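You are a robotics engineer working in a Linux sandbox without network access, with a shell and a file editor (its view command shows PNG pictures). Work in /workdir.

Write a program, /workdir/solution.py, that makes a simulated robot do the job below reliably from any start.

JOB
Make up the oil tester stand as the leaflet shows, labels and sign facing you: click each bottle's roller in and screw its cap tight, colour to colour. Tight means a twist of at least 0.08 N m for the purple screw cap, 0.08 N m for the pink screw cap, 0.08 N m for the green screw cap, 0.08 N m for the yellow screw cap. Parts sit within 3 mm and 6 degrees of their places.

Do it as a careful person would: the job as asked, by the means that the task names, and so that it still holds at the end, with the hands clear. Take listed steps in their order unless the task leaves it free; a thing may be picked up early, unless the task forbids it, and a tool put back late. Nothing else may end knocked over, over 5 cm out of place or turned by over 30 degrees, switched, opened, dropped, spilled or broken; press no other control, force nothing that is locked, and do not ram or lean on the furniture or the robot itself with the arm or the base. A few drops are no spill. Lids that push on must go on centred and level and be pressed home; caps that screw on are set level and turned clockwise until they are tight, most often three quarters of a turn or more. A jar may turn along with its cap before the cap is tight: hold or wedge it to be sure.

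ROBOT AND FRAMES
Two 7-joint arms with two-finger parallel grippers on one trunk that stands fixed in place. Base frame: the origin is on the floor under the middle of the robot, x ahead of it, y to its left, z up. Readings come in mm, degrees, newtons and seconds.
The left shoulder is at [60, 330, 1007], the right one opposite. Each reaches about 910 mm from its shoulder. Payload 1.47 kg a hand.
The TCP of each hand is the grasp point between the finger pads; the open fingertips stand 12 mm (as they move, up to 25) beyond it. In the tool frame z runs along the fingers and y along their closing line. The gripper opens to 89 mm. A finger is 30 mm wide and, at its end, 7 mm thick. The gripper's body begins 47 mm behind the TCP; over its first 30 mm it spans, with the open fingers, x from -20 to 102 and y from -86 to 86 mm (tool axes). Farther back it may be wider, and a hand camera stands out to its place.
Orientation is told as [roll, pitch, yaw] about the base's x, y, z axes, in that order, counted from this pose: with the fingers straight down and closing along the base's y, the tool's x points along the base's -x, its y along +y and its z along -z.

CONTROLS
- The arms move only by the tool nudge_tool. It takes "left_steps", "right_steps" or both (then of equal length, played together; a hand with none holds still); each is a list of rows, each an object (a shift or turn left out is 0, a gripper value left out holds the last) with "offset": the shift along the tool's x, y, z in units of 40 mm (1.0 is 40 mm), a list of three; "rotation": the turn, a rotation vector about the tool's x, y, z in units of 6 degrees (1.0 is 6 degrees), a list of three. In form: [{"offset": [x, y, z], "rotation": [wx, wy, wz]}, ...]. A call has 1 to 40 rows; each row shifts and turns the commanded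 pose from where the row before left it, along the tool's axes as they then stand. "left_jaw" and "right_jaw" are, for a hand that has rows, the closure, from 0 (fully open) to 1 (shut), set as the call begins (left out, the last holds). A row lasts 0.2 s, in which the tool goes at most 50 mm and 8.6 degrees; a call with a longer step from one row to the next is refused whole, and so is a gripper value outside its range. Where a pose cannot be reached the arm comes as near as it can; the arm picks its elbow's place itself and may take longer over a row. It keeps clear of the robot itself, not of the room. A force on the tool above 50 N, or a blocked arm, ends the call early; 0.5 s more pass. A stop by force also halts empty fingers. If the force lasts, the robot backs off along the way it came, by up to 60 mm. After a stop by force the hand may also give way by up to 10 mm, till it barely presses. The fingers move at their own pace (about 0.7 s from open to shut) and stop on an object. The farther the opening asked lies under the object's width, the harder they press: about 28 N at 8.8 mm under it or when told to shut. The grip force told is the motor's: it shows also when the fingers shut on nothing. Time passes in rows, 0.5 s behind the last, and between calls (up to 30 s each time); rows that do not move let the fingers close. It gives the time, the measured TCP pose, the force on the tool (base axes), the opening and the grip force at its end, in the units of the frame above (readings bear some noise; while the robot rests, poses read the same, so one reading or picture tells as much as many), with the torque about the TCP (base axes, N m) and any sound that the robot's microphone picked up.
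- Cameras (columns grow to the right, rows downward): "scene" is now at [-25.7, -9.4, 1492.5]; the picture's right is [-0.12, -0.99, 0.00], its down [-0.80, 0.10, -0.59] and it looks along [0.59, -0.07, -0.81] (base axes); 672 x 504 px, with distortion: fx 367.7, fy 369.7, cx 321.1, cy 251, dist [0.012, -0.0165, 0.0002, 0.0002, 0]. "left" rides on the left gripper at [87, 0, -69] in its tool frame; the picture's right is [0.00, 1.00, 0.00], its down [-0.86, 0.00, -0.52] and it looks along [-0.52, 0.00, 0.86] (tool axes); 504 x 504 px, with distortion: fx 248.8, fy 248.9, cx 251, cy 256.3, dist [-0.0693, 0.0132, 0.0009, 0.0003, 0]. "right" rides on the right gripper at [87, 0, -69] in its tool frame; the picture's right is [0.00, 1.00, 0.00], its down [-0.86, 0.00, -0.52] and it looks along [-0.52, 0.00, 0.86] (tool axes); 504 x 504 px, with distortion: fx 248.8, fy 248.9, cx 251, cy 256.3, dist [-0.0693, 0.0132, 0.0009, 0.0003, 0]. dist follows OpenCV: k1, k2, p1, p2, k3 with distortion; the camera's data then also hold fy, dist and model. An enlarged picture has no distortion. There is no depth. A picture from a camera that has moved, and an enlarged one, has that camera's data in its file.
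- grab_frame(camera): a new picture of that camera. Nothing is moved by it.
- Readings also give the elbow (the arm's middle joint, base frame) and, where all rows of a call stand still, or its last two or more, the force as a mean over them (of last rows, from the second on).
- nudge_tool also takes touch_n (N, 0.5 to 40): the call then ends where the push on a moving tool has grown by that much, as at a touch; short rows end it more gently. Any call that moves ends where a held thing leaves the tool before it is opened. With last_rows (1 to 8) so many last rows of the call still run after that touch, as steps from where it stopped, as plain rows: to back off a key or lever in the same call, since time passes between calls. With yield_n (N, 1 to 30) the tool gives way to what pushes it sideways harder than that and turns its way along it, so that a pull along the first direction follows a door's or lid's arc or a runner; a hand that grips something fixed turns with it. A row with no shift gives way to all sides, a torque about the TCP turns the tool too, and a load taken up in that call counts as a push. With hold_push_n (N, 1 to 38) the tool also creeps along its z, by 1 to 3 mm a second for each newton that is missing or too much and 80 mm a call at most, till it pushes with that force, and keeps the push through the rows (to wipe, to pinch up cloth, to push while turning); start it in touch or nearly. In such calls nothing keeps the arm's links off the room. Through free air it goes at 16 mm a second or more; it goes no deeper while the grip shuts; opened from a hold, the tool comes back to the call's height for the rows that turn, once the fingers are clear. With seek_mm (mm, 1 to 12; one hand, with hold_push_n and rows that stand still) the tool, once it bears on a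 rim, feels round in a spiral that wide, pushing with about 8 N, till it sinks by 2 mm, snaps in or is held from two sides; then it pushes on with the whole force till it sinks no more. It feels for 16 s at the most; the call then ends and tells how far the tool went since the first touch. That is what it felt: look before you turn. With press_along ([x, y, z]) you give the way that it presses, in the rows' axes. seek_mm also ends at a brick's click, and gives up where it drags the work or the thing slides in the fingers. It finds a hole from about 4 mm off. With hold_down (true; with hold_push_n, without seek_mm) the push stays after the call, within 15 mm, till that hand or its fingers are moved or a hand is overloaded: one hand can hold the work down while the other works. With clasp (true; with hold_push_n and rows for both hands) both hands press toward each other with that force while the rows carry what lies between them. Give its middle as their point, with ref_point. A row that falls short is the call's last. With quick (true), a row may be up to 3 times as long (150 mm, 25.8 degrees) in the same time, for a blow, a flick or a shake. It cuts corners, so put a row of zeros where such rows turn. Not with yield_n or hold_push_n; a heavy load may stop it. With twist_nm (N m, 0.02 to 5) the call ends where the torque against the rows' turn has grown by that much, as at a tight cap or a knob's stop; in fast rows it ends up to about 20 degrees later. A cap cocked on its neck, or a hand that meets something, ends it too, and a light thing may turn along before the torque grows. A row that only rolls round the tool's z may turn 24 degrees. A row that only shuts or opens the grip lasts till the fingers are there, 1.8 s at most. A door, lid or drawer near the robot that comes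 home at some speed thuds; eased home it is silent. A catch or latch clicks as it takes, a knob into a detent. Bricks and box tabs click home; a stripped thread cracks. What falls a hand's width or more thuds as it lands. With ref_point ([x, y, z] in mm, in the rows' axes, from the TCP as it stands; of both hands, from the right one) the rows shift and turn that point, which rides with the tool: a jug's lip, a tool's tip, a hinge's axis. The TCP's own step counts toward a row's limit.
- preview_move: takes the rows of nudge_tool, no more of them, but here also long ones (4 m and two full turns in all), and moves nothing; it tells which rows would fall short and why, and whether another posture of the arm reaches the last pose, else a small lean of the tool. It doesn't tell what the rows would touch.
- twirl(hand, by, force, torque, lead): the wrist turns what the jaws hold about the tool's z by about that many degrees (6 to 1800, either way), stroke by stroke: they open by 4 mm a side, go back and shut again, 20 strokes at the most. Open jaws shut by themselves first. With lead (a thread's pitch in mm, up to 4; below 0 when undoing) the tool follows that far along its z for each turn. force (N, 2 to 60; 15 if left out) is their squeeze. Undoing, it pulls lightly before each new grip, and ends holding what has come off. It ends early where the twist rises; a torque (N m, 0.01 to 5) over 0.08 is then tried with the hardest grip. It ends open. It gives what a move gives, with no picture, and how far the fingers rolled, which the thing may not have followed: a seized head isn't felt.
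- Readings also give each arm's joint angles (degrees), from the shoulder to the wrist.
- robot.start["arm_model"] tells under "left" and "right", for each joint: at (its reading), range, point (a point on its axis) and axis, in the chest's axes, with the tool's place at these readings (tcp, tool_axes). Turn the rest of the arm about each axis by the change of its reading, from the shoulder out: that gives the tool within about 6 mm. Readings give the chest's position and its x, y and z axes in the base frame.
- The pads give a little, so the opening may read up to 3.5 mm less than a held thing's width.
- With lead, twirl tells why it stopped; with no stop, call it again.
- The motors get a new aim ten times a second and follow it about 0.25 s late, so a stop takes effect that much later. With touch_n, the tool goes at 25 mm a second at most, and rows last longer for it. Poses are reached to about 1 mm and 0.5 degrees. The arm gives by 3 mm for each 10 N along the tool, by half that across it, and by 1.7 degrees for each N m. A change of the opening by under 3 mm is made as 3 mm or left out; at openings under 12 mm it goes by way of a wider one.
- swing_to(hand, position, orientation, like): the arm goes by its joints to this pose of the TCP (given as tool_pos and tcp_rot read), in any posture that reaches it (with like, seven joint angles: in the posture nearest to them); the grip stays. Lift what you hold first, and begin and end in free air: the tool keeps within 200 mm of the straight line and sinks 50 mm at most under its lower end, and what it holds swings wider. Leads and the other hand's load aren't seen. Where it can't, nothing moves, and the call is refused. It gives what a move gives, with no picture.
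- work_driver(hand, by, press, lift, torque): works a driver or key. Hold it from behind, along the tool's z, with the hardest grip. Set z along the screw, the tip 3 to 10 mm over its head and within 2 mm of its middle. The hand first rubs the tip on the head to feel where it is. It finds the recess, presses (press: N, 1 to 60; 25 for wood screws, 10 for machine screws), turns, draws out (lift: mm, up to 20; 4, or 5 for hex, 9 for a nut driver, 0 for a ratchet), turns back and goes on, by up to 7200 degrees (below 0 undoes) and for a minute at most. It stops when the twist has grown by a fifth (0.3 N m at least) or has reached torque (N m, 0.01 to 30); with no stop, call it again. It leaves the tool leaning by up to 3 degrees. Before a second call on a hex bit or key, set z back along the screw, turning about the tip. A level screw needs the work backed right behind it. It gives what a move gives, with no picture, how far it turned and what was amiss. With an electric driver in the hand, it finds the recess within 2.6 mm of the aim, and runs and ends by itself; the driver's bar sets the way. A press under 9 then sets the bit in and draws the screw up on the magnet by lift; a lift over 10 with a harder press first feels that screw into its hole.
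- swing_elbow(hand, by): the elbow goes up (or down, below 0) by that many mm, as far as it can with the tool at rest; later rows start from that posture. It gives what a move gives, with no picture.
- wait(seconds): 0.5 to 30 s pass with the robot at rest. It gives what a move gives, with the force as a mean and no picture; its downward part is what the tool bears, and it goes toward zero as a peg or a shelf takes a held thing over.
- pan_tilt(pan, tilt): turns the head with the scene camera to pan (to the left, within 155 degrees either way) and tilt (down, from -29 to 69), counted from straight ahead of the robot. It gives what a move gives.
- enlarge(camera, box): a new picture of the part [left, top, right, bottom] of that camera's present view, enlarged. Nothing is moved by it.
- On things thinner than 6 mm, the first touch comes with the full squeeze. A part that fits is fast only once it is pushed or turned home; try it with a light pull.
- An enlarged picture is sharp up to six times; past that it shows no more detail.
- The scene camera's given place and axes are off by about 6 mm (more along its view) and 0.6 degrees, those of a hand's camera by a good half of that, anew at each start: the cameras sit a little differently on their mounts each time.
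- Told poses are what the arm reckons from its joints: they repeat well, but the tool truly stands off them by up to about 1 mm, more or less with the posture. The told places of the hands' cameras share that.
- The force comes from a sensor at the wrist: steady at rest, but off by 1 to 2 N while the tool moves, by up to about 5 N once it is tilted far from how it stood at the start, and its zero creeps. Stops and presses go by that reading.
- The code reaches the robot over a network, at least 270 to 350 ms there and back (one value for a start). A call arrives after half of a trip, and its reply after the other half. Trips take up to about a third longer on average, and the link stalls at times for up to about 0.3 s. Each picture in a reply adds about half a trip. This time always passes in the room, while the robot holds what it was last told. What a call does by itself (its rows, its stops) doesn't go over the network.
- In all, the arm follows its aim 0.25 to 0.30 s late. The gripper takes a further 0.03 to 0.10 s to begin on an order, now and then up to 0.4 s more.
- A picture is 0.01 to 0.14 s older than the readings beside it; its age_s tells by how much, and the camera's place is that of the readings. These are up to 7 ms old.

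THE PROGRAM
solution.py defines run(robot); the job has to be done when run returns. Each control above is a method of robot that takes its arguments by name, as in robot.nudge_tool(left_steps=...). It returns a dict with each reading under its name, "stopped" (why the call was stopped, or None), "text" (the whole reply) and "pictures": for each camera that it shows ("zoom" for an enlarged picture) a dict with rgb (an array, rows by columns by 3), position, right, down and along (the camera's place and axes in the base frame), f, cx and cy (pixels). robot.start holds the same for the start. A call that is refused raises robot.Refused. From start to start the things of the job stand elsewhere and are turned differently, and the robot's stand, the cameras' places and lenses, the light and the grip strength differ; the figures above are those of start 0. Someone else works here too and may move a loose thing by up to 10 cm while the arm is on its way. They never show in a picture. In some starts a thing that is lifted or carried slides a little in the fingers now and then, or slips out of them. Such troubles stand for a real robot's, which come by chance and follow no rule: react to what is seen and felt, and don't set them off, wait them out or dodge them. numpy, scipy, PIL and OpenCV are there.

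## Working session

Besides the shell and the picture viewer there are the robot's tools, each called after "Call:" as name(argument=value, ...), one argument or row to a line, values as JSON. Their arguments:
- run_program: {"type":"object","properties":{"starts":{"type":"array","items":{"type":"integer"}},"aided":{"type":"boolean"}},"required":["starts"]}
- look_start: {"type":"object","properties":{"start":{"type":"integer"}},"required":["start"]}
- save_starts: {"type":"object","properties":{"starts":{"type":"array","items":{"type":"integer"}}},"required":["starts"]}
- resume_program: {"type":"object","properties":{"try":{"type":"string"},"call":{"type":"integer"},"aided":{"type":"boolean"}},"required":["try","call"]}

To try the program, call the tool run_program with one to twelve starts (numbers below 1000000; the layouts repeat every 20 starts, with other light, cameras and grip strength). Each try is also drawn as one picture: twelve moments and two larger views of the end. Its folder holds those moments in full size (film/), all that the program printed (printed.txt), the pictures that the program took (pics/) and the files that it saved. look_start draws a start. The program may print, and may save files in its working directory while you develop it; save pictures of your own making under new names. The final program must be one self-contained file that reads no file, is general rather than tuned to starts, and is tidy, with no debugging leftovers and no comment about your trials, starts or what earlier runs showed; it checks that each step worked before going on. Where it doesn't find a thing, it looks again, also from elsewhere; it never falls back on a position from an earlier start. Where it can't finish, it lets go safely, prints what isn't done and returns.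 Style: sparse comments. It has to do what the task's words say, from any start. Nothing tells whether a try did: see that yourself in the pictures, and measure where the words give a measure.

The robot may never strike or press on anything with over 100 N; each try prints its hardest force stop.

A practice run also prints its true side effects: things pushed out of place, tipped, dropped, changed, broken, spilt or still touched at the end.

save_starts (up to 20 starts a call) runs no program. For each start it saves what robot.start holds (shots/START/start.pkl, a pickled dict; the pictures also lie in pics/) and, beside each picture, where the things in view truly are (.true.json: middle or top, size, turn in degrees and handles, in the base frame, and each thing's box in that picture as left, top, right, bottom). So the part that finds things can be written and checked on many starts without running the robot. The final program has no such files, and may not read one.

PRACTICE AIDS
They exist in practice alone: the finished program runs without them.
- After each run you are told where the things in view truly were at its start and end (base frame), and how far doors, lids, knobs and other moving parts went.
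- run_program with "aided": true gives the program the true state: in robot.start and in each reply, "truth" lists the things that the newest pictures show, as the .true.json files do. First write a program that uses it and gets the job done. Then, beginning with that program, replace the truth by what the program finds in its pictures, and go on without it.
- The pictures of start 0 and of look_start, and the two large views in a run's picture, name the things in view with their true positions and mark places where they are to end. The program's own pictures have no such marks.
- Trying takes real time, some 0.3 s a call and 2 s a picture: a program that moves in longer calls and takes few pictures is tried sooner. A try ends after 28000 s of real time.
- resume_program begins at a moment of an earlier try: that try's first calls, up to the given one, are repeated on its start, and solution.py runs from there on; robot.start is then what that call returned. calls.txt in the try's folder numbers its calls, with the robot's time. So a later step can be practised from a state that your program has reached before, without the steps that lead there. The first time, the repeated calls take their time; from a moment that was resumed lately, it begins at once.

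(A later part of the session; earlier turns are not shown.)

```bash
cd /workdir; wc -l src/*.py; diff -r /tmp/src_053 src
```

```text
  119 src/1_geometry.py
  146 src/2_pictures.py
   90 src/3_calib.py
  276 src/4_parts.py
  228 src/5_arm.py
  748 src/6_job.py
 1607 total
diff -r /tmp/src_053/6_job.py src/6_job.py
391c391
<         widest = part.kind.width * (1 if is_upright(pose) else 1.35) + 3.5
---
>         widest = max(part.kind.width * (1 if is_upright(pose) else 1.35) + 3.5, 10)
618,619c618
<         # It stands too far off to be gripped upright, so the hand banks toward the robot.
<         grip = vec(0, -35 * arm.side, 121)
---
>         # It stands too far off to be gripped upright, so the fingers tip it toward the robot as they close.
621,623c620,622
<         point = pose(grip - (3, 0, 0))
<         for bank in range(5, 13):
<             angles = pose.yaw - 90 * arm.side, 45, bank * arm.side
---
>         for bank in (4, 5, 6, 7):
>             leaning = Pose(pose.p, turn("ZY", (pose.yaw, -bank)))
>             point, angles = leaning((0, -15 * arm.side, 97)), (pose.yaw - 90 * arm.side, 35, bank * arm.side)
625c624
<             if arm.stretch(tool) < MAX_STRETCH:
---
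>             if arm.can_work_at(tool):
627,629c626,628
<         self.travel(arm, point + 35 * UP, angles, part, width=20)
<         arm.settle(point + 35 * UP)
<         if arm.lower(35, 5, 6):
---
>         self.travel(arm, point + 45 * UP, angles, part, width=2 * norm(pose(125 * UP) - leaning(125 * UP)) + 18)
>         arm.settle(point + 45 * UP)
>         if arm.lower(45, 5, 6):
631,636c630,632
<         R = turn("z", pose.yaw) @ turn("y", -bank)
<         self.close_on(arm, part, Pose(point - R @ grip, R), tool)
<         upright = Pose(pose.p, turn("z", pose.yaw))
<         self.origin = upright @ Pose(R=turn("y", -5))
<         arm.push((upright(grip + (-6, 0, 25)), None), step=3)
<         arm.push((arm.point + (-35, 0, 35), (angles[0], 45, 5 * arm.side)))
---
>         self.close_on(arm, part, leaning, tool)
>         arm.push((arm.point + 25 * leaning.R[:, 2], None), step=3)
>         arm.push((arm.point + (-30, 0, 35), None), step=15)
651c647
<         arm.rise(50)
---
>         arm.rise(55)
```

```bash
cd /workdir; cat src/6_job.py
```

```text
# ---------------------------------------------------------------- the job

BOTTLES, ROLLERS, CAPS = ({colour: Part(kind, colour) for colour in COLOURS} for kind in (BOTTLE, ROLLER, CAP))
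STRIP_HOLDER, OIL_SIGN = Part(HOLDER, "yellow"), Part(SIGN, "yellow")
LEAFLET_ORDER = [*BOTTLES.values(), *ROLLERS.values(), *CAPS.values(), STRIP_HOLDER, OIL_SIGN]
SEARCH_ORDER = [*BOTTLES.values(), STRIP_HOLDER, OIL_SIGN, *CAPS.values(), *ROLLERS.values()]

# Camera places for a look over the left half of the table, from the stand; a second set looks from elsewhere.
LOOKOUTS = (((-144, 150, 270), (-144, 310, 270)), ((-190, 40, 290), (-60, 200, 290), (-120, 380, 290)))
TABLE_HEIGHTS = 600, 1000
ATTEMPTS = 16
SURE, LIKELY = 0.62, 0.45  # likenesses


@dataclass(frozen=True)
class Grip:
    """How a standing part is held and set in."""
    height: float       # of the ref point over the part's foot
    ref: tuple
    opening: float
    tilts: tuple        # in order of preference
    lead_in: float      # from where it first may touch down to where it rests
    touch: float


GRIPS = {
    BOTTLE: Grip(48, (0, 0, 12), 40, (31, 23, 39, 15), 20, 10),
    ROLLER: Grip(18.5, (-6, 0, 20), 24, tuple(range(15, 41, 2)), 7, 3),
    CAP: Grip(24, (0, 0, 12), 36, tuple(range(15, 45, 2)), 20, 3),
    HOLDER: Grip(40, (0, 0, 14), 48, (35, 41, 29, 47), 14, 8),
}
LYING_GRIPS = {BOTTLE: (40, 30, 48, 20, 56, 10, 63, 2), CAP: (17, 24, 10, 31, 3), HOLDER: (30, 20, 38, 10, 46, 2)}
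RAISING_GRIPS = {BOTTLE: 45, CAP: 20, HOLDER: 33}


@dataclass(frozen=True)
class Plan:
    """One carry: a part is gripped at this height along its axis and ends with its foot at the spot."""
    arm: Arm
    height: float
    ref: tuple
    opening: float
    pick: tuple
    place: tuple
    spot: np.ndarray
    cost: float

    def tools(self, pose):
        """The tool poses at both ends, for a part that starts at this pose."""
        start, end = lean(*self.pick), lean(*self.place)
        axis = end @ start.T @ pose.R[:, 2]
        return (Pose(pose(self.height * UP) - start @ self.ref, start),
                Pose(self.spot + self.height * axis - end @ self.ref, end))


def stroke(tilt):
    """Half the turn of one screwing stroke."""
    return 60 if tilt < 20 else 45


def place_on_stand(part):
    """Where the part's foot ends, in the stand's frame."""
    if part.kind in (HOLDER, SIGN):
        return HOLE if part.kind is HOLDER else SLOT
    return SOCKET[part.colour] + {BOTTLE: 0, ROLLER: 68, CAP: 63}[part.kind] * UP


class Job:
    def __init__(self, robot):
        self.robot = robot
        self.arms = [Arm(robot, "left"), Arm(robot, "right")]
        self.stand = None
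        self.site = None        # where the stand was first found
        self.loose = {}         # part -> pose where it was last seen
        self.delivered = set()  # brought to their places, whatever came of it
        self.secured = set()    # felt to be seated, clicked or tight
        self.placed = set()     # also seen to be so
        self.turned = Counter()
        self.misses = Counter()  # picks that failed
        self.chance = np.random.default_rng(0)
        self.fixtures = []      # points of the racks that the parts come in
        self.carried = None
        self.held = None        # the carried part's pose in the tool frame
        self.origin = None      # its pose when it was picked up

    # ------------------------------------------------------------ room and paths

    @property
    def board(self):
        return self.stand.p[2] - STAND_HEIGHT

    @property
    def filled(self):
        return [colour for colour, bottle in BOTTLES.items() if bottle in self.delivered]

    def obstacles(self, but=None):
        bodies = [pose(part.kind.body) for part, pose in self.loose.items() if part != but]
        bodies += [self.stand(place_on_stand(part) + part.kind.body) for part in self.delivered if part != but]
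        return np.vstack([self.stand(STAND_BODY), *self.fixtures, *bodies])

    def use(self, arm, ref=(0, 0, 0)):
        for other in self.arms:
            if other is not arm:
                other.park()
        arm.ref = vec(*ref)

    def travel(self, arm, point, angles, part=None, **options):
        """Go up, across and down, high enough for the hand and what it carries to clear all on the way."""
        start, angles, obstacles = arm.point, np.r_[angles, 0][:3], self.obstacles(but=part)
        obstacles = obstacles[obstacles[:, 2] > self.board + 5]
        bodies = [(hand_points(max(arm.width, options.get("width", 0))), 30, 16)]
        if self.held:
            bodies.append((self.held(part.kind.body), 18, 14 + 0.6 * part.kind.middle))
        level = min(start[2], point[2])
        for share in np.linspace(0, 1, 6 + int(norm(point - start) / 20)):
            R = lean(*(arm.angles + share * (angles - arm.angles)))
            tool = Pose((start + share * (point - start)) * (1, 1, 0) - R @ arm.ref, R)
            for points, radius, gap in bodies:
                points = tool(points)
                below = np.where(cdist(points[:, :2], obstacles[:, :2]) < radius, obstacles[:, 2], self.board).max(1)
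                level = max(level, gap + np.max(below - points[:, 2]))
        pause = None, None
        arm.move((raised(start, level), None), pause, (raised(point, level), angles), pause, (point, None), **options)

    # ------------------------------------------------------------ looking

    def look_down(self, arm, camera):
        x, y, z = camera
        self.use(arm, arm.mount.p)
        self.travel(arm, vec(x, np.clip(y, -MAX_ASIDE, MAX_ASIDE), z), (0, CAMERA_DOWN), width=FULL_WIDTH)
        return arm.picture((72, 0, 432, 360))

    def sight_stand(self):
        """A first idea of the stand's place, from the head."""
        for pan, tilt, box in ((0, 45, (186, 140, 486, 365)), (0, 45, (96, 72, 576, 432)),
                               (20, 45, (156, 117, 516, 387)), (-20, 45, (156, 117, 516, 387))):
            self.robot.pan_tilt(pan=pan, tilt=tilt)
            view = View(self.robot.enlarge(camera="scene", box=list(box))["pictures"]["zoom"])
            self.stand = find_stand(view, TABLE_HEIGHTS)
            if self.stand:
                return
        raise Setback("the stand isn't to be seen")

    def measure_stand(self, arm, doubt):
        for offset in ((-100, 50, 255), (-80, 0, 300), (-150, 0, 300)):
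            view = self.look_down(arm, self.stand.p + vec(*offset) * (1, arm.side, 1))
            stand = find_stand(view, self.stand.p[2] + vec(-doubt, doubt), self.filled)
            if stand:
                self.stand = stand
                return view
        raise Setback("the stand isn't to be seen")

    def prepare(self):
        for arm in self.arms:
            arm.move((vec(430, 300 * arm.side, 1060), None))
        for arm in self.arms:
            arm.unfold()
        self.sight_stand()
        levels = []
        for arm in self.arms:
            for offset in ((-97, 20, 110), (-70, 0, 125), (-130, 60, 110)):
                self.use(arm)
                self.travel(arm, self.stand.p + vec(*offset) * (1, arm.side, 1), (0, CAMERA_DOWN))
                if arm.calibrate():
                    break
            else:
                raise Setback(f"the {arm.hand} camera can't make out its fingers")
            arm.balance = white_balance(self.measure_stand(arm, 50), self.stand)
            levels.append(self.stand.p[2])
            self.stand.p[2] = np.mean(levels)
            self.site = self.stand
            self.survey(arm, LOOKOUTS[0])
        self.note_racks()

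    def note_racks(self):
        rollers = [pose.p for part, pose in self.loose.items() if part.kind is ROLLER]
        for one, other in product(rollers, rollers):
            if norm(one - other) < 70:
                self.fixtures.append((one + other) / 2 + block((-18, 18), (-18, 18), (2, 8), 6))
        if OIL_SIGN in self.loose:
            self.fixtures.append(self.loose[OIL_SIGN](block((-10, 10), (-68, 68), (4, 16), 7)))

    def survey(self, arm, lookouts):
        """Note the loose parts on this arm's half of the table; gives the best pose and likeness of each."""
        arm.park()
        views = [self.look_down(arm, self.site.p + vec(*offset) * (1, arm.side, 1)) for offset in lookouts]
        stand, share = fit_stand(views[0], self.stand, 0, self.filled)
        if share > 0.55:
            self.stand = stand
        else:
            self.measure_stand(arm, 0)
        return self.find_parts(views, arm.side)

    def find_parts(self, views, side):
        for view in views:
            for points, shades in STAND_MARKS:
                view.explain(self.stand(points), shades, 0.5)
            for part in self.delivered:
                view.explain(self.stand(place_on_stand(part) + part.kind.body))
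        ground = self.site.p + grid(np.arange(-220, 170, 5), np.arange(-30, 450, 5) * side, [-STAND_HEIGHT])
        ground, found = np.vstack([ground, self.stand(STAND_TOP)]), {}
        for part in SEARCH_ORDER:
            pose, score = (None, 0) if part in self.delivered else search(views, part, ground, self.loose.get(part))
            found[part] = pose, score
            if score > SURE:
                self.loose[part] = pose
                for view in views:
                    view.explain(pose(part.kind.body))
        return found

    def arms_by_side(self, point):
        return self.arms if point[1] > self.site.p[1] else self.arms[::-1]

    def arm_for(self, camera):
        """The arm that is at work, unless the place is well on the other's side."""
        return max(self.arms, key=lambda arm: arm.side * (camera - self.site.p)[1] - 260 * arm.parked)

    def locate(self, part):
        """Survey till the part is found; after repeated misses the search begins elsewhere."""
        ways = list(product(LOOKOUTS, self.arms_by_side(self.loose.get(part, self.site).p)))
        first, sightings = self.misses[part] // 2 % len(ways), []
        for lookouts, arm in ways[first:] + ways[:first]:
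            sightings.append(self.survey(arm, lookouts)[part])
            pose, score = max(sightings, key=lambda sighting: sighting[1])
            if score > SURE:
                break
        if score < LIKELY:
            self.loose.pop(part, None)
            raise Setback("it isn't to be seen")
        self.loose[part] = pose
        if part.kind is BOTTLE and is_upright(pose):
            self.loose[part] = self.find_label(part, pose)
        if part.kind is CAP and not is_upright(pose):
            self.loose[part] = self.find_opening(pose)
        return self.loose[part]

    def find_label(self, part, pose):
        """A standing bottle's pose with its label seen; of its four faces, the farthest is known by the others."""
        faces = sorted((pose @ Pose(R=turn("z", 90 * k)) for k in range(4)), key=lambda face: abs(face.yaw))
        marks = [-1, -1, -1, -0.3]
        for k, face in enumerate(faces[:3]):
            camera = np.r_[face((-140, 0, 0))[:2], self.board + 280]
            view = self.look_down(self.arm_for(camera), camera)
            marks[k] = label_mark(view, part, polish([view], part, face, (1,))[0])
            if marks[k] > 0.3:
                break
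        return faces[np.argmax(marks)]

    def find_opening(self, pose):
        """A lying cap's pose with its foot at the end that is dark, being open."""
        flipped = pose @ Pose(33.5 * UP, turn("x", 180))
        brightness = []
        for end in (pose, flipped):
            camera = end(-170 * UP) + 260 * UP
            arm = self.arm_for(camera)
            self.look_down(arm, camera)
            view = arm.look(end.p, 50)
            face, flank = (sample(view.rgb, view.project(p)) for p in (end(ring(4, 0)), end(17 * UP) + ring(4, 11)))
            brightness.append(face.mean() / flank.mean())
        return pose if brightness[0] < brightness[1] else flipped

    # ------------------------------------------------------------ planning a carry

    def choose(self, part, plans):
        """The cheapest plan that is in reach and has room at both ends; after misses, other plans get their turn."""
        pose, obstacles = self.loose[part], self.obstacles(but=part)
        ground = pose(part.kind.outline)[:, 2].min() if not is_upright(pose) else pose.p[2] - part.kind.rest
        doubt = 25 * max(self.misses[part] - 1, 0)
        best, best_gap = None, 0.5
        for plan in sorted(plans, key=lambda p: p.cost + self.chance.uniform(0, doubt)):
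            start, end = plan.tools(pose)
            if plan.arm.can_work_at(start) and plan.arm.can_work_at(end):
                gap = clearance(start, plan.opening, obstacles, ground)
                if gap > best_gap:
                    gap = min(gap, clearance(end, plan.opening, obstacles, self.board - 2))
                if gap > 3:
                    return plan
                if gap > best_gap:
                    best, best_gap = plan, gap
        return best

    def crossing(self, arm, pose):
        """The cost of reaching over to the other arm's side."""
        return 500 * (arm.side * (pose.p - self.stand.p)[1] < -100)

    def pick_yaws(self, part, pose):
        if part.kind is BOTTLE:
            return [yaw for yaw in wrap(pose.yaw + np.arange(4) * 90) if abs(yaw) < 110]
        return steps(90, 15)

    def plans_to_stand(self, part, pose):
        grip, spot = GRIPS[part.kind], self.stand(place_on_stand(part))
        for arm, (rank, tilt), yaw in product(self.arms, enumerate(grip.tilts), self.pick_yaws(part, pose)):
            outward = bearing(spot - arm.shoulder)
            ends = {BOTTLE: [self.stand.yaw] if abs(wrap(yaw - pose.yaw)) < 1 else [],
                    ROLLER: [outward],
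                    CAP: [outward + stroke(tilt)],
                    HOLDER: [self.stand.yaw - arm.side * a for a in (75, 60, 45, 0)]}[part.kind]
            for k, end in enumerate(ends):
                cost = 10 * rank + 15 * k + abs(yaw) / 3 + self.crossing(arm, pose)
                yield Plan(arm, grip.height, grip.ref, grip.opening, (yaw, tilt), (end, tilt), spot, cost)

    def free_spots(self, part, arm):
        """The two best places on the board in front of the stand, with a cost for being crowded."""
        others, spots = self.obstacles(but=part), []
        for y in (90, 50, 10, 120, -40):
            spot = self.site(vec(-110, y * arm.side, -STAND_HEIGHT))
            room = norm((others - spot)[:, :2]).min()
            if room > 40:
                spots.append((spot, abs(y - 90) / 4 + 5 * max(0, 54 - room)))
        return sorted(spots, key=lambda s: s[1])[:2]

    def plans_aside(self, part, pose):
        """Carry a standing part to a free spot, a bottle with its label turned toward the robot."""
        grip = GRIPS[part.kind]
        for arm, tilt, yaw in product(self.arms, (15, 31, 43), self.pick_yaws(part, pose)):
            wanted = wrap(yaw - pose.yaw) if part.kind is BOTTLE else 0
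< truncated lines 320-428 >
...elf.loose.items()}
        for other in sorted(middles, key=lambda p: norm(middles[p] - middles[part])):
            if other.kind in LYING_GRIPS and norm(middles[other] - middles[part]) < 130:
                pose = self.loose[part] if other == part else self.locate(other)
                plans = self.plans_aside if is_upright(pose) else self.plans_for_fallen
                plan = self.choose(other, plans(other, pose))
                if plan:
                    plan = self.take(other, plan)
                    self.set_down(plan.arm, other, plan.tools(self.origin)[1] @ self.held, plan.opening)
                    return
        self.misses[part] += 1
        raise Setback("it lies where it can't be gripped")

    def seat(self, arm, part, goal, lead_in, touch, step):
        """Lower the carried part along its axis till it rests at the goal, trying beside it if it stops high."""
        axis, height = goal.R[:, 2], lead_in + 6
        self.delivered.add(part)
        self.loose.pop(part, None)
        for dx, dy in ((0, 0), (0, 0), *ring(1.3, 0, 6)[:, :2], *ring(2.8, 0, 8)[:, :2]):
            point, angles = self.aim(arm, goal.shifted((dx, dy, 0)))
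            start = point + height * axis
            arm.move((raised(start, arm.point[2]), angles), (start, None), step=10)
            arm.settle(start)
            if not arm.lower(height + touch + 14, step, touch, axis):
                raise Setback("it found no seat")
            height = (arm.reached - point) @ axis + 1.5
            if height < 4.5:
                return
            arm.push((arm.point + 1.5 * axis, None))
            # A cap may have caught the thread, and then would lift its bottle.
            if part.kind is CAP and height < 12:
                continue
            if part.kind is not SIGN and self.check_hold(arm, part):
                arm.rise(lead_in, step=5)
                height = lead_in + 6
        if part.kind is CAP:
            self.held = None
        else:
            arm.rise(lead_in, step=5)
        raise Setback("it won't go in")

    # ------------------------------------------------------------ the steps

    def fit(self, part):
        """Take a bottle, roller, cap or the holder to its place."""
        if part in self.delivered and self.resume(part):
            return
        pose = self.locate(part)
        plan = self.choose(part, self.plans_to_stand(part, pose)) if is_upright(pose) else None
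        if not plan:
            self.rearrange(part)
            raise Setback("there is no room to grip it or set it in")
        plan = self.take(part, plan)
        arm, grip = plan.arm, GRIPS[part.kind]
        goal = plan.tools(self.origin)[1] @ self.held
        proud = {ROLLER: 1.2, CAP: 6}.get(part.kind, 0) * UP
        arm.rise(16, step=6)

        hover = goal.p + proud + (grip.lead_in + grip.height + max(28, 1.1 * part.kind.middle)) * UP
        back = max(32, norm(arm.under_camera(hover, plan.place) - hover))
        self.travel(arm, hover - back * heading(plan.place[0]), plan.place, part, step=25)
        self.check_hold(arm, part)
        foot = self.sight_place(arm, part)
        self.seat(arm, part, Pose(foot + proud, goal.R), grip.lead_in, grip.touch, 1.5 if part.kind is ROLLER else 2.5)
        self.secure(arm, part)
        seen = self.inspect(arm, part, Pose(foot, goal.R), plan.place)
        if not seen or self.faces_away(part, seen):
            raise Setback("it isn't in its place")

    def resume(self, part):
        """Finish a part that an earlier attempt left or lost at its place; false if it must be fetched anew."""
        self.loose[part] = pose = self.stand @ Pose(place_on_stand(part))
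        plan = self.choose(part, [replace(plan, pick=plan.place) for plan in self.plans_to_stand(part, pose)])
        seen = plan and self.inspect(plan.arm, part, pose, plan.place)
        if seen and self.faces_away(part, seen):
            self.forget(part)
            self.loose[part] = seen
            self.rearrange(part)
            return False
        if seen and part.kind in (ROLLER, CAP) and part not in self.secured:
            self.take(part, plan)
            self.held = None
            self.secure(plan.arm, part)
        del self.loose[part]
        if not seen:
            self.forget(part)
        return bool(seen)

    def forget(self, part):
        for record in (self.delivered, self.secured, self.placed):
            record.discard(part)
        self.turned[part] = 0

    def sight_place(self, arm, part):
        """Where the part's foot is to end, measured from the hand's present pose."""
        foot = self.stand(place_on_stand(part))
        if part.kind in (BOTTLE, HOLDER):
            stand, share = fit_stand(arm.look(np.r_[foot[:2], self.stand.p[2]], 110), self.stand, 1, self.filled)
            if share < 0.35:
                raise Setback("the stand has moved")
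            return np.r_[stand(place_on_stand(part))[:2], foot[2]]
        bottle, pose = BOTTLES[part.colour], self.stand @ Pose(SOCKET[part.colour])
        view = arm.look(pose(60 * UP), 35)
        pose = fit_standing(view, BOTTLE, pose, 5)
        if not pose:
            self.placed.discard(bottle)
            raise Setback("its bottle has moved")
        return np.r_[pose.p[:2], foot[2]]

    def secure(self, arm, part):
        if part.kind is ROLLER:
            self.click(arm)
        if part.kind is CAP:
            self.screw(arm, part)
        self.secured.add(part)
        self.let_go(arm, 28 if part.kind is ROLLER else GRIPS[part.kind].opening - 2)

    def click(self, arm):
        """Press a roller home; the arm gives, so the aim goes well past it and comes back."""
        contact = arm.point
        for force in (18, 22, 26):
            if "snap" not in arm.heard:
                arm.push((contact - (force + 7) * UP - 3 * heading(arm.angles[0]), None), step=1.5, touch_n=force)
                arm.push((contact - UP, None), step=5, rest=1)
        if "snap" not in arm.heard:
            raise Setback("it didn't click")

    def screw(self, arm, part):
        """Turn a cap in strokes till it stands a firm twist twice running."""
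        point, (yaw, tilt, _) = arm.point, arm.angles
        sweep, held_firm = 2 * stroke(tilt), False
        # The arm gives outward as it presses down, which would shove the stand.
        press = -2.5 * UP - 0.8 * heading(bearing(point - arm.shoulder))
        self.held = None
        while self.turned[part] < 1300:
            arm.push((point + press, None), step=1)
            end = point + press - sweep / 120 * UP, (yaw - sweep, tilt)
            stopped = self.turned[part] > 600 or held_firm or arm.push(end, swing=6, twist_nm=0.08)
            stopped = stopped and arm.push(end, swing=1.5, twist_nm=0.18)
            gained = yaw - arm.angles[0]
            self.turned[part] += gained
            if stopped and held_firm and gained < 20:
                if self.turned[part] < 500:
                    break
                return
            held_firm = stopped
            point = point - gained / 120 * UP * (self.turned[part] < 760)
            arm.push((point, None), rest=1)
            # A sideways load tells that the hand turns off the cap's axis.
            load = arm.force
            arm.set_width(32)
            point = point + np.clip(0.3 * (load - arm.force), -1, 1) * (1, 1, 0)
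            arm.push((point, (yaw, tilt)), swing=8)
            arm.set_width(0)
        raise Setback("it doesn't screw down")

    def inspect(self, arm, part, pose, angles):
        """The part's pose as seen from above, or None if it isn't in its place."""
        self.use(arm, GRIPS[part.kind].ref)
        over = np.r_[pose.p[:2], self.stand.p[2] + 126]
        if arm.point[2] < over[2] - 5:
            arm.rise(over[2] - arm.point[2])
        self.travel(arm, arm.under_camera(over, angles), angles, width=70)
        seen = pinpoint(arm.look(pose(part.kind.middle * UP), 50), part, pose)
        if not seen or norm(seen.p - pose.p) > 3.5:
            return None
        return self.find_label(part, seen) if part.kind is BOTTLE else seen

    def faces_away(self, part, pose):
        return part.kind is BOTTLE and abs(wrap(pose.yaw - self.stand.yaw)) > 45

    def face_sign(self, arm, guesses):
        """The sign's pose from a picture taken in front of it."""
        self.use(arm, arm.mount.p)
        self.travel(arm, guesses[0]((-170, 0, 270)), (guesses[0].yaw, 60), width=FULL_WIDTH)
        view = arm.look(guesses[0](75 * UP), 85)
        return fit_sign(view, guesses, vec(2, 2, 1, 1, 3, 2))

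    def put_up_sign(self, part):
        if part in self.delivered:
            self.straighten_sign(part, self.arms[0])
            return
        pose = self.locate(part)
        if abs(wrap(pose.yaw - self.stand.yaw)) > 30:
            raise Setback("it doesn't stand where it can be gripped")
        arm, helper = self.arms_by_side(pose.p)
        pose = self.face_sign(arm, [pose @ Pose(R=turn("y", tip)) for tip in (0, -2, 2, -4, 4)])
        if not pose:
            raise Setback("it has moved")

        # It stands too far off to be gripped upright, so the fingers tip it toward the robot as they close.
        self.use(arm, (0, 0, 25))
        for bank in (4, 5, 6, 7):
            leaning = Pose(pose.p, turn("ZY", (pose.yaw, -bank)))
            point, angles = leaning((0, -15 * arm.side, 97)), (pose.yaw - 90 * arm.side, 35, bank * arm.side)
            tool = Pose(point - lean(*angles) @ arm.ref, lean(*angles))
            if arm.can_work_at(tool):
                break
        self.travel(arm, point + 45 * UP, angles, part, width=2 * norm(pose(125 * UP) - leaning(125 * UP)) + 18)
        arm.settle(point + 45 * UP)
        if arm.lower(45, 5, 6):
            raise Setback("the fingers met something")
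        self.close_on(arm, part, leaning, tool)
        arm.push((arm.point + 25 * leaning.R[:, 2], None), step=3)
        arm.push((arm.point + (-30, 0, 35), None), step=15)

        goal = self.stand @ Pose(SLOT + (0.7, 0, 0), turn("y", -5))
        for distance in (140, 170, 110, 200):
            try:
                arm.ref = vec(0, 0, 25)
                self.travel(arm, *self.aim(arm, goal.shifted(48 * UP)), part, step=25)
                self.check_sign_hold(arm, helper, distance)
                arm.ref = self.held.p
                self.seat(arm, part, goal, 16, 3, 2)
                break
            except Setback:
                if distance == 200 or arm.width < 1:
                    raise
        self.let_go(arm, 20)
        arm.rise(55)
        self.straighten_sign(part, arm)

    def check_sign_hold(self, arm, helper, distance):
        """Measure the carried sign against the stand with the other hand's camera."""
        helper.ref = np.zeros(3)
        lookout = self.stand((-177, -distance * arm.side, 131)), (self.stand.yaw + 35 * arm.side, 55)
        try:
            helper.move(lookout, width=FULL_WIDTH)
            view = helper.look(self.stand(SLOT + 85 * UP), 120)
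        finally:
            helper.park()
        stand, share = fit_stand(view, self.stand, 1, self.filled)
        stand = stand if share > 0.3 else self.stand
        expected = stand @ self.stand.inverse() @ arm.tool @ self.held
        pivot = Pose(expected.inverse()(arm.reached))
        guesses = [expected.shifted(-drop * UP) @ pivot @ Pose(R=turn("x", roll)) @ pivot.inverse()
                   for drop, roll in product(range(0, 19, 3), steps(20, 2))]
        seen = fit_sign(view, guesses, vec(1.5, 3, 3, 2, 1, 0.5))
        if not seen:
            raise Setback("it doesn't sit right in the fingers")
        self.held = arm.tool.inverse() @ self.stand @ stand.inverse() @ seen

    def straighten_sign(self, part, arm):
        """The slot has play: grip the sign by its near end and set it upright till it stays so."""
        upright, bank = self.stand @ Pose(SLOT), 1.1
        for allowed in (1.7, 1.7, 1.9, 2.1, 2.2, 2.3):
            pose = self.face_sign(arm, [upright @ Pose(R=turn("y", tip)) for tip in (0, -2, 2, -4, 4, -5.5, 5.5)])
            if not pose:
                self.forget(part)
                raise Setback("it isn't in its slot")
            tip = np.degrees(pose.R[:, 2] @ upright.R[:, 0])
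            if abs(tip) < allowed:
                return
            bank += 0.4 if tip > 0 else -0.2
            self.use(arm, (0, 0, 25))
            point = upright((-120 * np.radians(bank), 47 * arm.side, 120))
            self.travel(arm, point + 35 * UP, (self.stand.yaw - 90 * arm.side, 55, bank * arm.side), part, width=34)
            arm.settle(point + 35 * UP)
            if arm.lower(35, 5, 6):
                raise Setback("the fingers met something")
            arm.set_width(0)
            arm.push((arm.point + 4 * UP, None), (arm.point + (-2.5, 0, 4), None), step=1)
            arm.lower(12, 1, 3)
            arm.set_width(24)
            arm.rise(50)
        raise Setback("it leans in its slot")

    # ------------------------------------------------------------ the whole

    def back_out(self):
        """Put back what is still held, open the hand and draw it clear."""
        for arm in self.arms:
            if not arm.parked:
                with suppress(Setback):
                    if self.held and arm.width > 1.0:
                        self.set_down(arm, self.carried, self.origin, arm.width + 14)
                with suppress(Setback):
                    self.let_go(arm, arm.width + 12 if arm.width < 40 else arm.width)
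                    arm.park()

    def is_due(self, part):
        before = {ROLLER: BOTTLES, CAP: ROLLERS}.get(part.kind)
        return part not in self.placed and (not before or {before[part.colour], BOTTLES[part.colour]} <= self.delivered)

    def attempt(self, part):
        for arm in self.arms:
            arm.heard = ""
        if part.kind is SIGN:
            self.put_up_sign(part)
        else:
            self.fit(part)
        self.placed.add(part)

    def run(self):
        for last_try in (False, False, True):
            try:
                self.prepare()
                break
            except Setback as setback:
                self.back_out()
                self.loose.clear()
                if last_try:
                    print(f"Nothing is done: {setback}.")
                    return
        attempts, setbacks = Counter(), {}
        while part := next((p for p in LEAFLET_ORDER if self.is_due(p) and attempts[p] < ATTEMPTS), None):
            attempts[part] += 1
            try:
                self.attempt(part)
            except Setback as setback:
                setbacks[part] = setback
                attempts[part] += 4 * isinstance(setback, Collision)
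                self.back_out()
        self.back_out()
        for part in LEAFLET_ORDER:
            if part not in self.placed:
                print(f"Not done: the {part}; {setbacks.get(part, 'it could not be begun')}.")


def run(robot):
    Job(robot).run()
```

```bash
cd /workdir; sed -n 318,432p src/6_job.py
```

```text
        for arm, tilt, yaw in product(self.arms, (15, 31, 43), self.pick_yaws(part, pose)):
            wanted = wrap(yaw - pose.yaw) if part.kind is BOTTLE else 0
            for (spot, cost), end in product(self.free_spots(part, arm), {0, wanted, np.clip(wanted, -90, 90)}):
                cost += 3 * abs(wanted - end) + abs(yaw) / 3 + tilt + self.crossing(arm, pose)
                if abs(end) < 110:
                    yield Plan(arm, grip.height, grip.ref, grip.opening, (yaw, tilt), (end, tilt), spot, cost)

    def plans_for_fallen(self, part, pose):
        """Stand a lying or leaning part up; failing that, lay it where and how that can be done."""
        kind, top, slope = part.kind, bearing(pose.R[:, 2]), elevation(pose.R[:, 2])
        across = np.ptp(pose(kind.outline) @ heading(top + 90))

        def ref(tilt, bank, opening):
            tilt, bank = np.radians(np.abs([tilt, bank]))
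            deepest = kind.width / 2 - 2.5 - 15 * np.sin(tilt) - (opening / 2 + 3) * np.sin(bank)
            return 0, 0, fingertip(kind.width) - deepest / np.cos(tilt) / np.cos(bank)

        for arm, (flip, sense) in product(self.arms, ((0, 1), (180, -1))):
            yaw, inward = wrap(top + flip), -90 * arm.side
            for spot, cost in self.free_spots(part, arm) if abs(yaw) < 125 else ():
                cost += abs(yaw) / 3 + self.crossing(arm, pose)
                for tilt in range(-30, 46, 15) if slope > 30 or abs(wrap(top - inward)) < 40 else ():
                    end, opening = tilt + sense * (90 - slope), across + 16
                    if 0 < end < 65:
                        yield Plan(arm, RAISING_GRIPS[kind], ref(tilt * (slope < 15), 0, opening), opening, (yaw, tilt),
                                   (inward, end), spot, cost + abs(tilt) + end)
                foot = spot + kind.width / 2 * UP - kind.middle * heading(inward)
                for (rank, height), tilt, bank, extra in product(enumerate(LYING_GRIPS[kind]), (10, 25, 35, -8, 48),
                                                                 (0, -11, 11, -21, 21), (16, 8)):
                    end, opening = tilt - sense * slope, across + extra
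                    effort = 300 + 10 * rank + abs(tilt - 10) + 3 * abs(bank) - 3 * extra
                    if -20 < end < 55:
                        yield Plan(arm, height, ref(max(tilt, end, key=abs), bank, opening), opening, (yaw, tilt, bank),
                                   (wrap(inward + flip), end), foot, cost + effort)

    # ------------------------------------------------------------ carrying

    def take(self, part, plan):
        """Look at the part from close by and grip it; gives the plan as fitted to what was seen."""
        arm, guess = plan.arm, self.loose[part]
        self.misses[part] += 1
        middle = guess(part.kind.middle * UP)
        if is_upright(guess):
            self.use(arm, plan.ref)
            self.travel(arm, arm.under_camera(np.r_[middle[:2], self.board + 141], plan.pick), plan.pick, width=70)
            pose = pinpoint(arm.look(middle, 50), part, guess)
        else:
            pose = pinpoint(self.look_down(arm, np.r_[middle[:2], self.board + 255]), part, guess)
            self.use(arm, plan.ref)
        if not pose:
            raise Setback("it has moved")
        plan = replace(plan, pick=(plan.pick[0] + spin_of(pose.R @ guess.R.T)[2], *plan.pick[1:]))
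        point = pose(plan.height * UP)
        over = raised(point + 25 * UP, pose(part.kind.body)[:, 2].max() + 20)
        arm.move((raised(over, arm.point[2] - 20 * is_upright(pose)), plan.pick), (over, None), width=plan.opening)
        arm.settle(over)
        if is_upright(pose):
            if arm.lower(over[2] - point[2], 5, 6):
                raise Setback("the fingers met something")
            arm.settle(point)
            self.close_on(arm, part, pose, plan.tools(pose)[0])
        else:
            # How low a fallen part lies is felt rather than seen.
            if arm.lower(over[2] - point[2] + 5, 3, 5):
                if arm.reached[2] > point[2] + 11:
                    raise Setback("the fingers met something")
                arm.push((arm.point + 2.5 * UP, None), rest=1)
            self.close_on(arm, part, pose, arm.tool)
        self.misses[part] = 0
        return plan

    def close_on(self, arm, part, pose, tool):
        arm.set_width(0)
        widest = max(part.kind.width * (1 if is_upright(pose) else 1.35) + 3.5, 10)
        if not max(1.0, part.kind.width - 4) < arm.width < widest:
            raise Setback("the grip missed")
        self.carried, self.held, self.origin = part, tool.inverse() @ pose, pose

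    def aim(self, arm, goal):
        """The ref point and angles that bring the carried part to this pose."""
        tool = goal @ self.held.inverse()
        return tool(arm.ref), angles_of(tool.R)

    def check_hold(self, arm, part):
        """Follow a standing part that has slid in the fingers; true if it has."""
        view = arm.look(arm.reached, 35)
        view.eye = arm.mount @ arm.correction
        before, seen = self.held, follow_slide(view, part, self.held, arm.ref, -UP @ arm.tool.R)
        if not seen:
            raise Setback("it doesn't sit right in the fingers")
        self.held = seen
        return norm(seen.p - before.p) > 3

    def let_go(self, arm, opening):
        arm.set_width(opening)
        self.held = None

    def set_down(self, arm, part, goal, opening):
        """Lower the carried part by touch to about this pose and leave it there."""
        point, angles = self.aim(arm, goal)
        self.travel(arm, point + 24 * UP, angles, part, step=25)
        arm.settle(point + 24 * UP)
        arm.lower(45, 3, 3)
        self.let_go(arm, opening)
        self.delivered.discard(part)
        self.loose[part] = goal
        arm.rise(60)

    def rearrange(self, part):
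        """Bring a part, or else a neighbour that is in its way, to where it is easier to grip."""
        middles = {other: pose(other.kind.middle * UP) for other, pose in self.loose.items()}
        for other in sorted(middles, key=lambda p: norm(middles[p] - middles[part])):
            if other.kind in LYING_GRIPS and norm(middles[other] - middles[part]) < 130:
                pose = self.loose[part] if other == part else self.locate(other)
                plans = self.plans_aside if is_upright(pose) else self.plans_for_fallen
```

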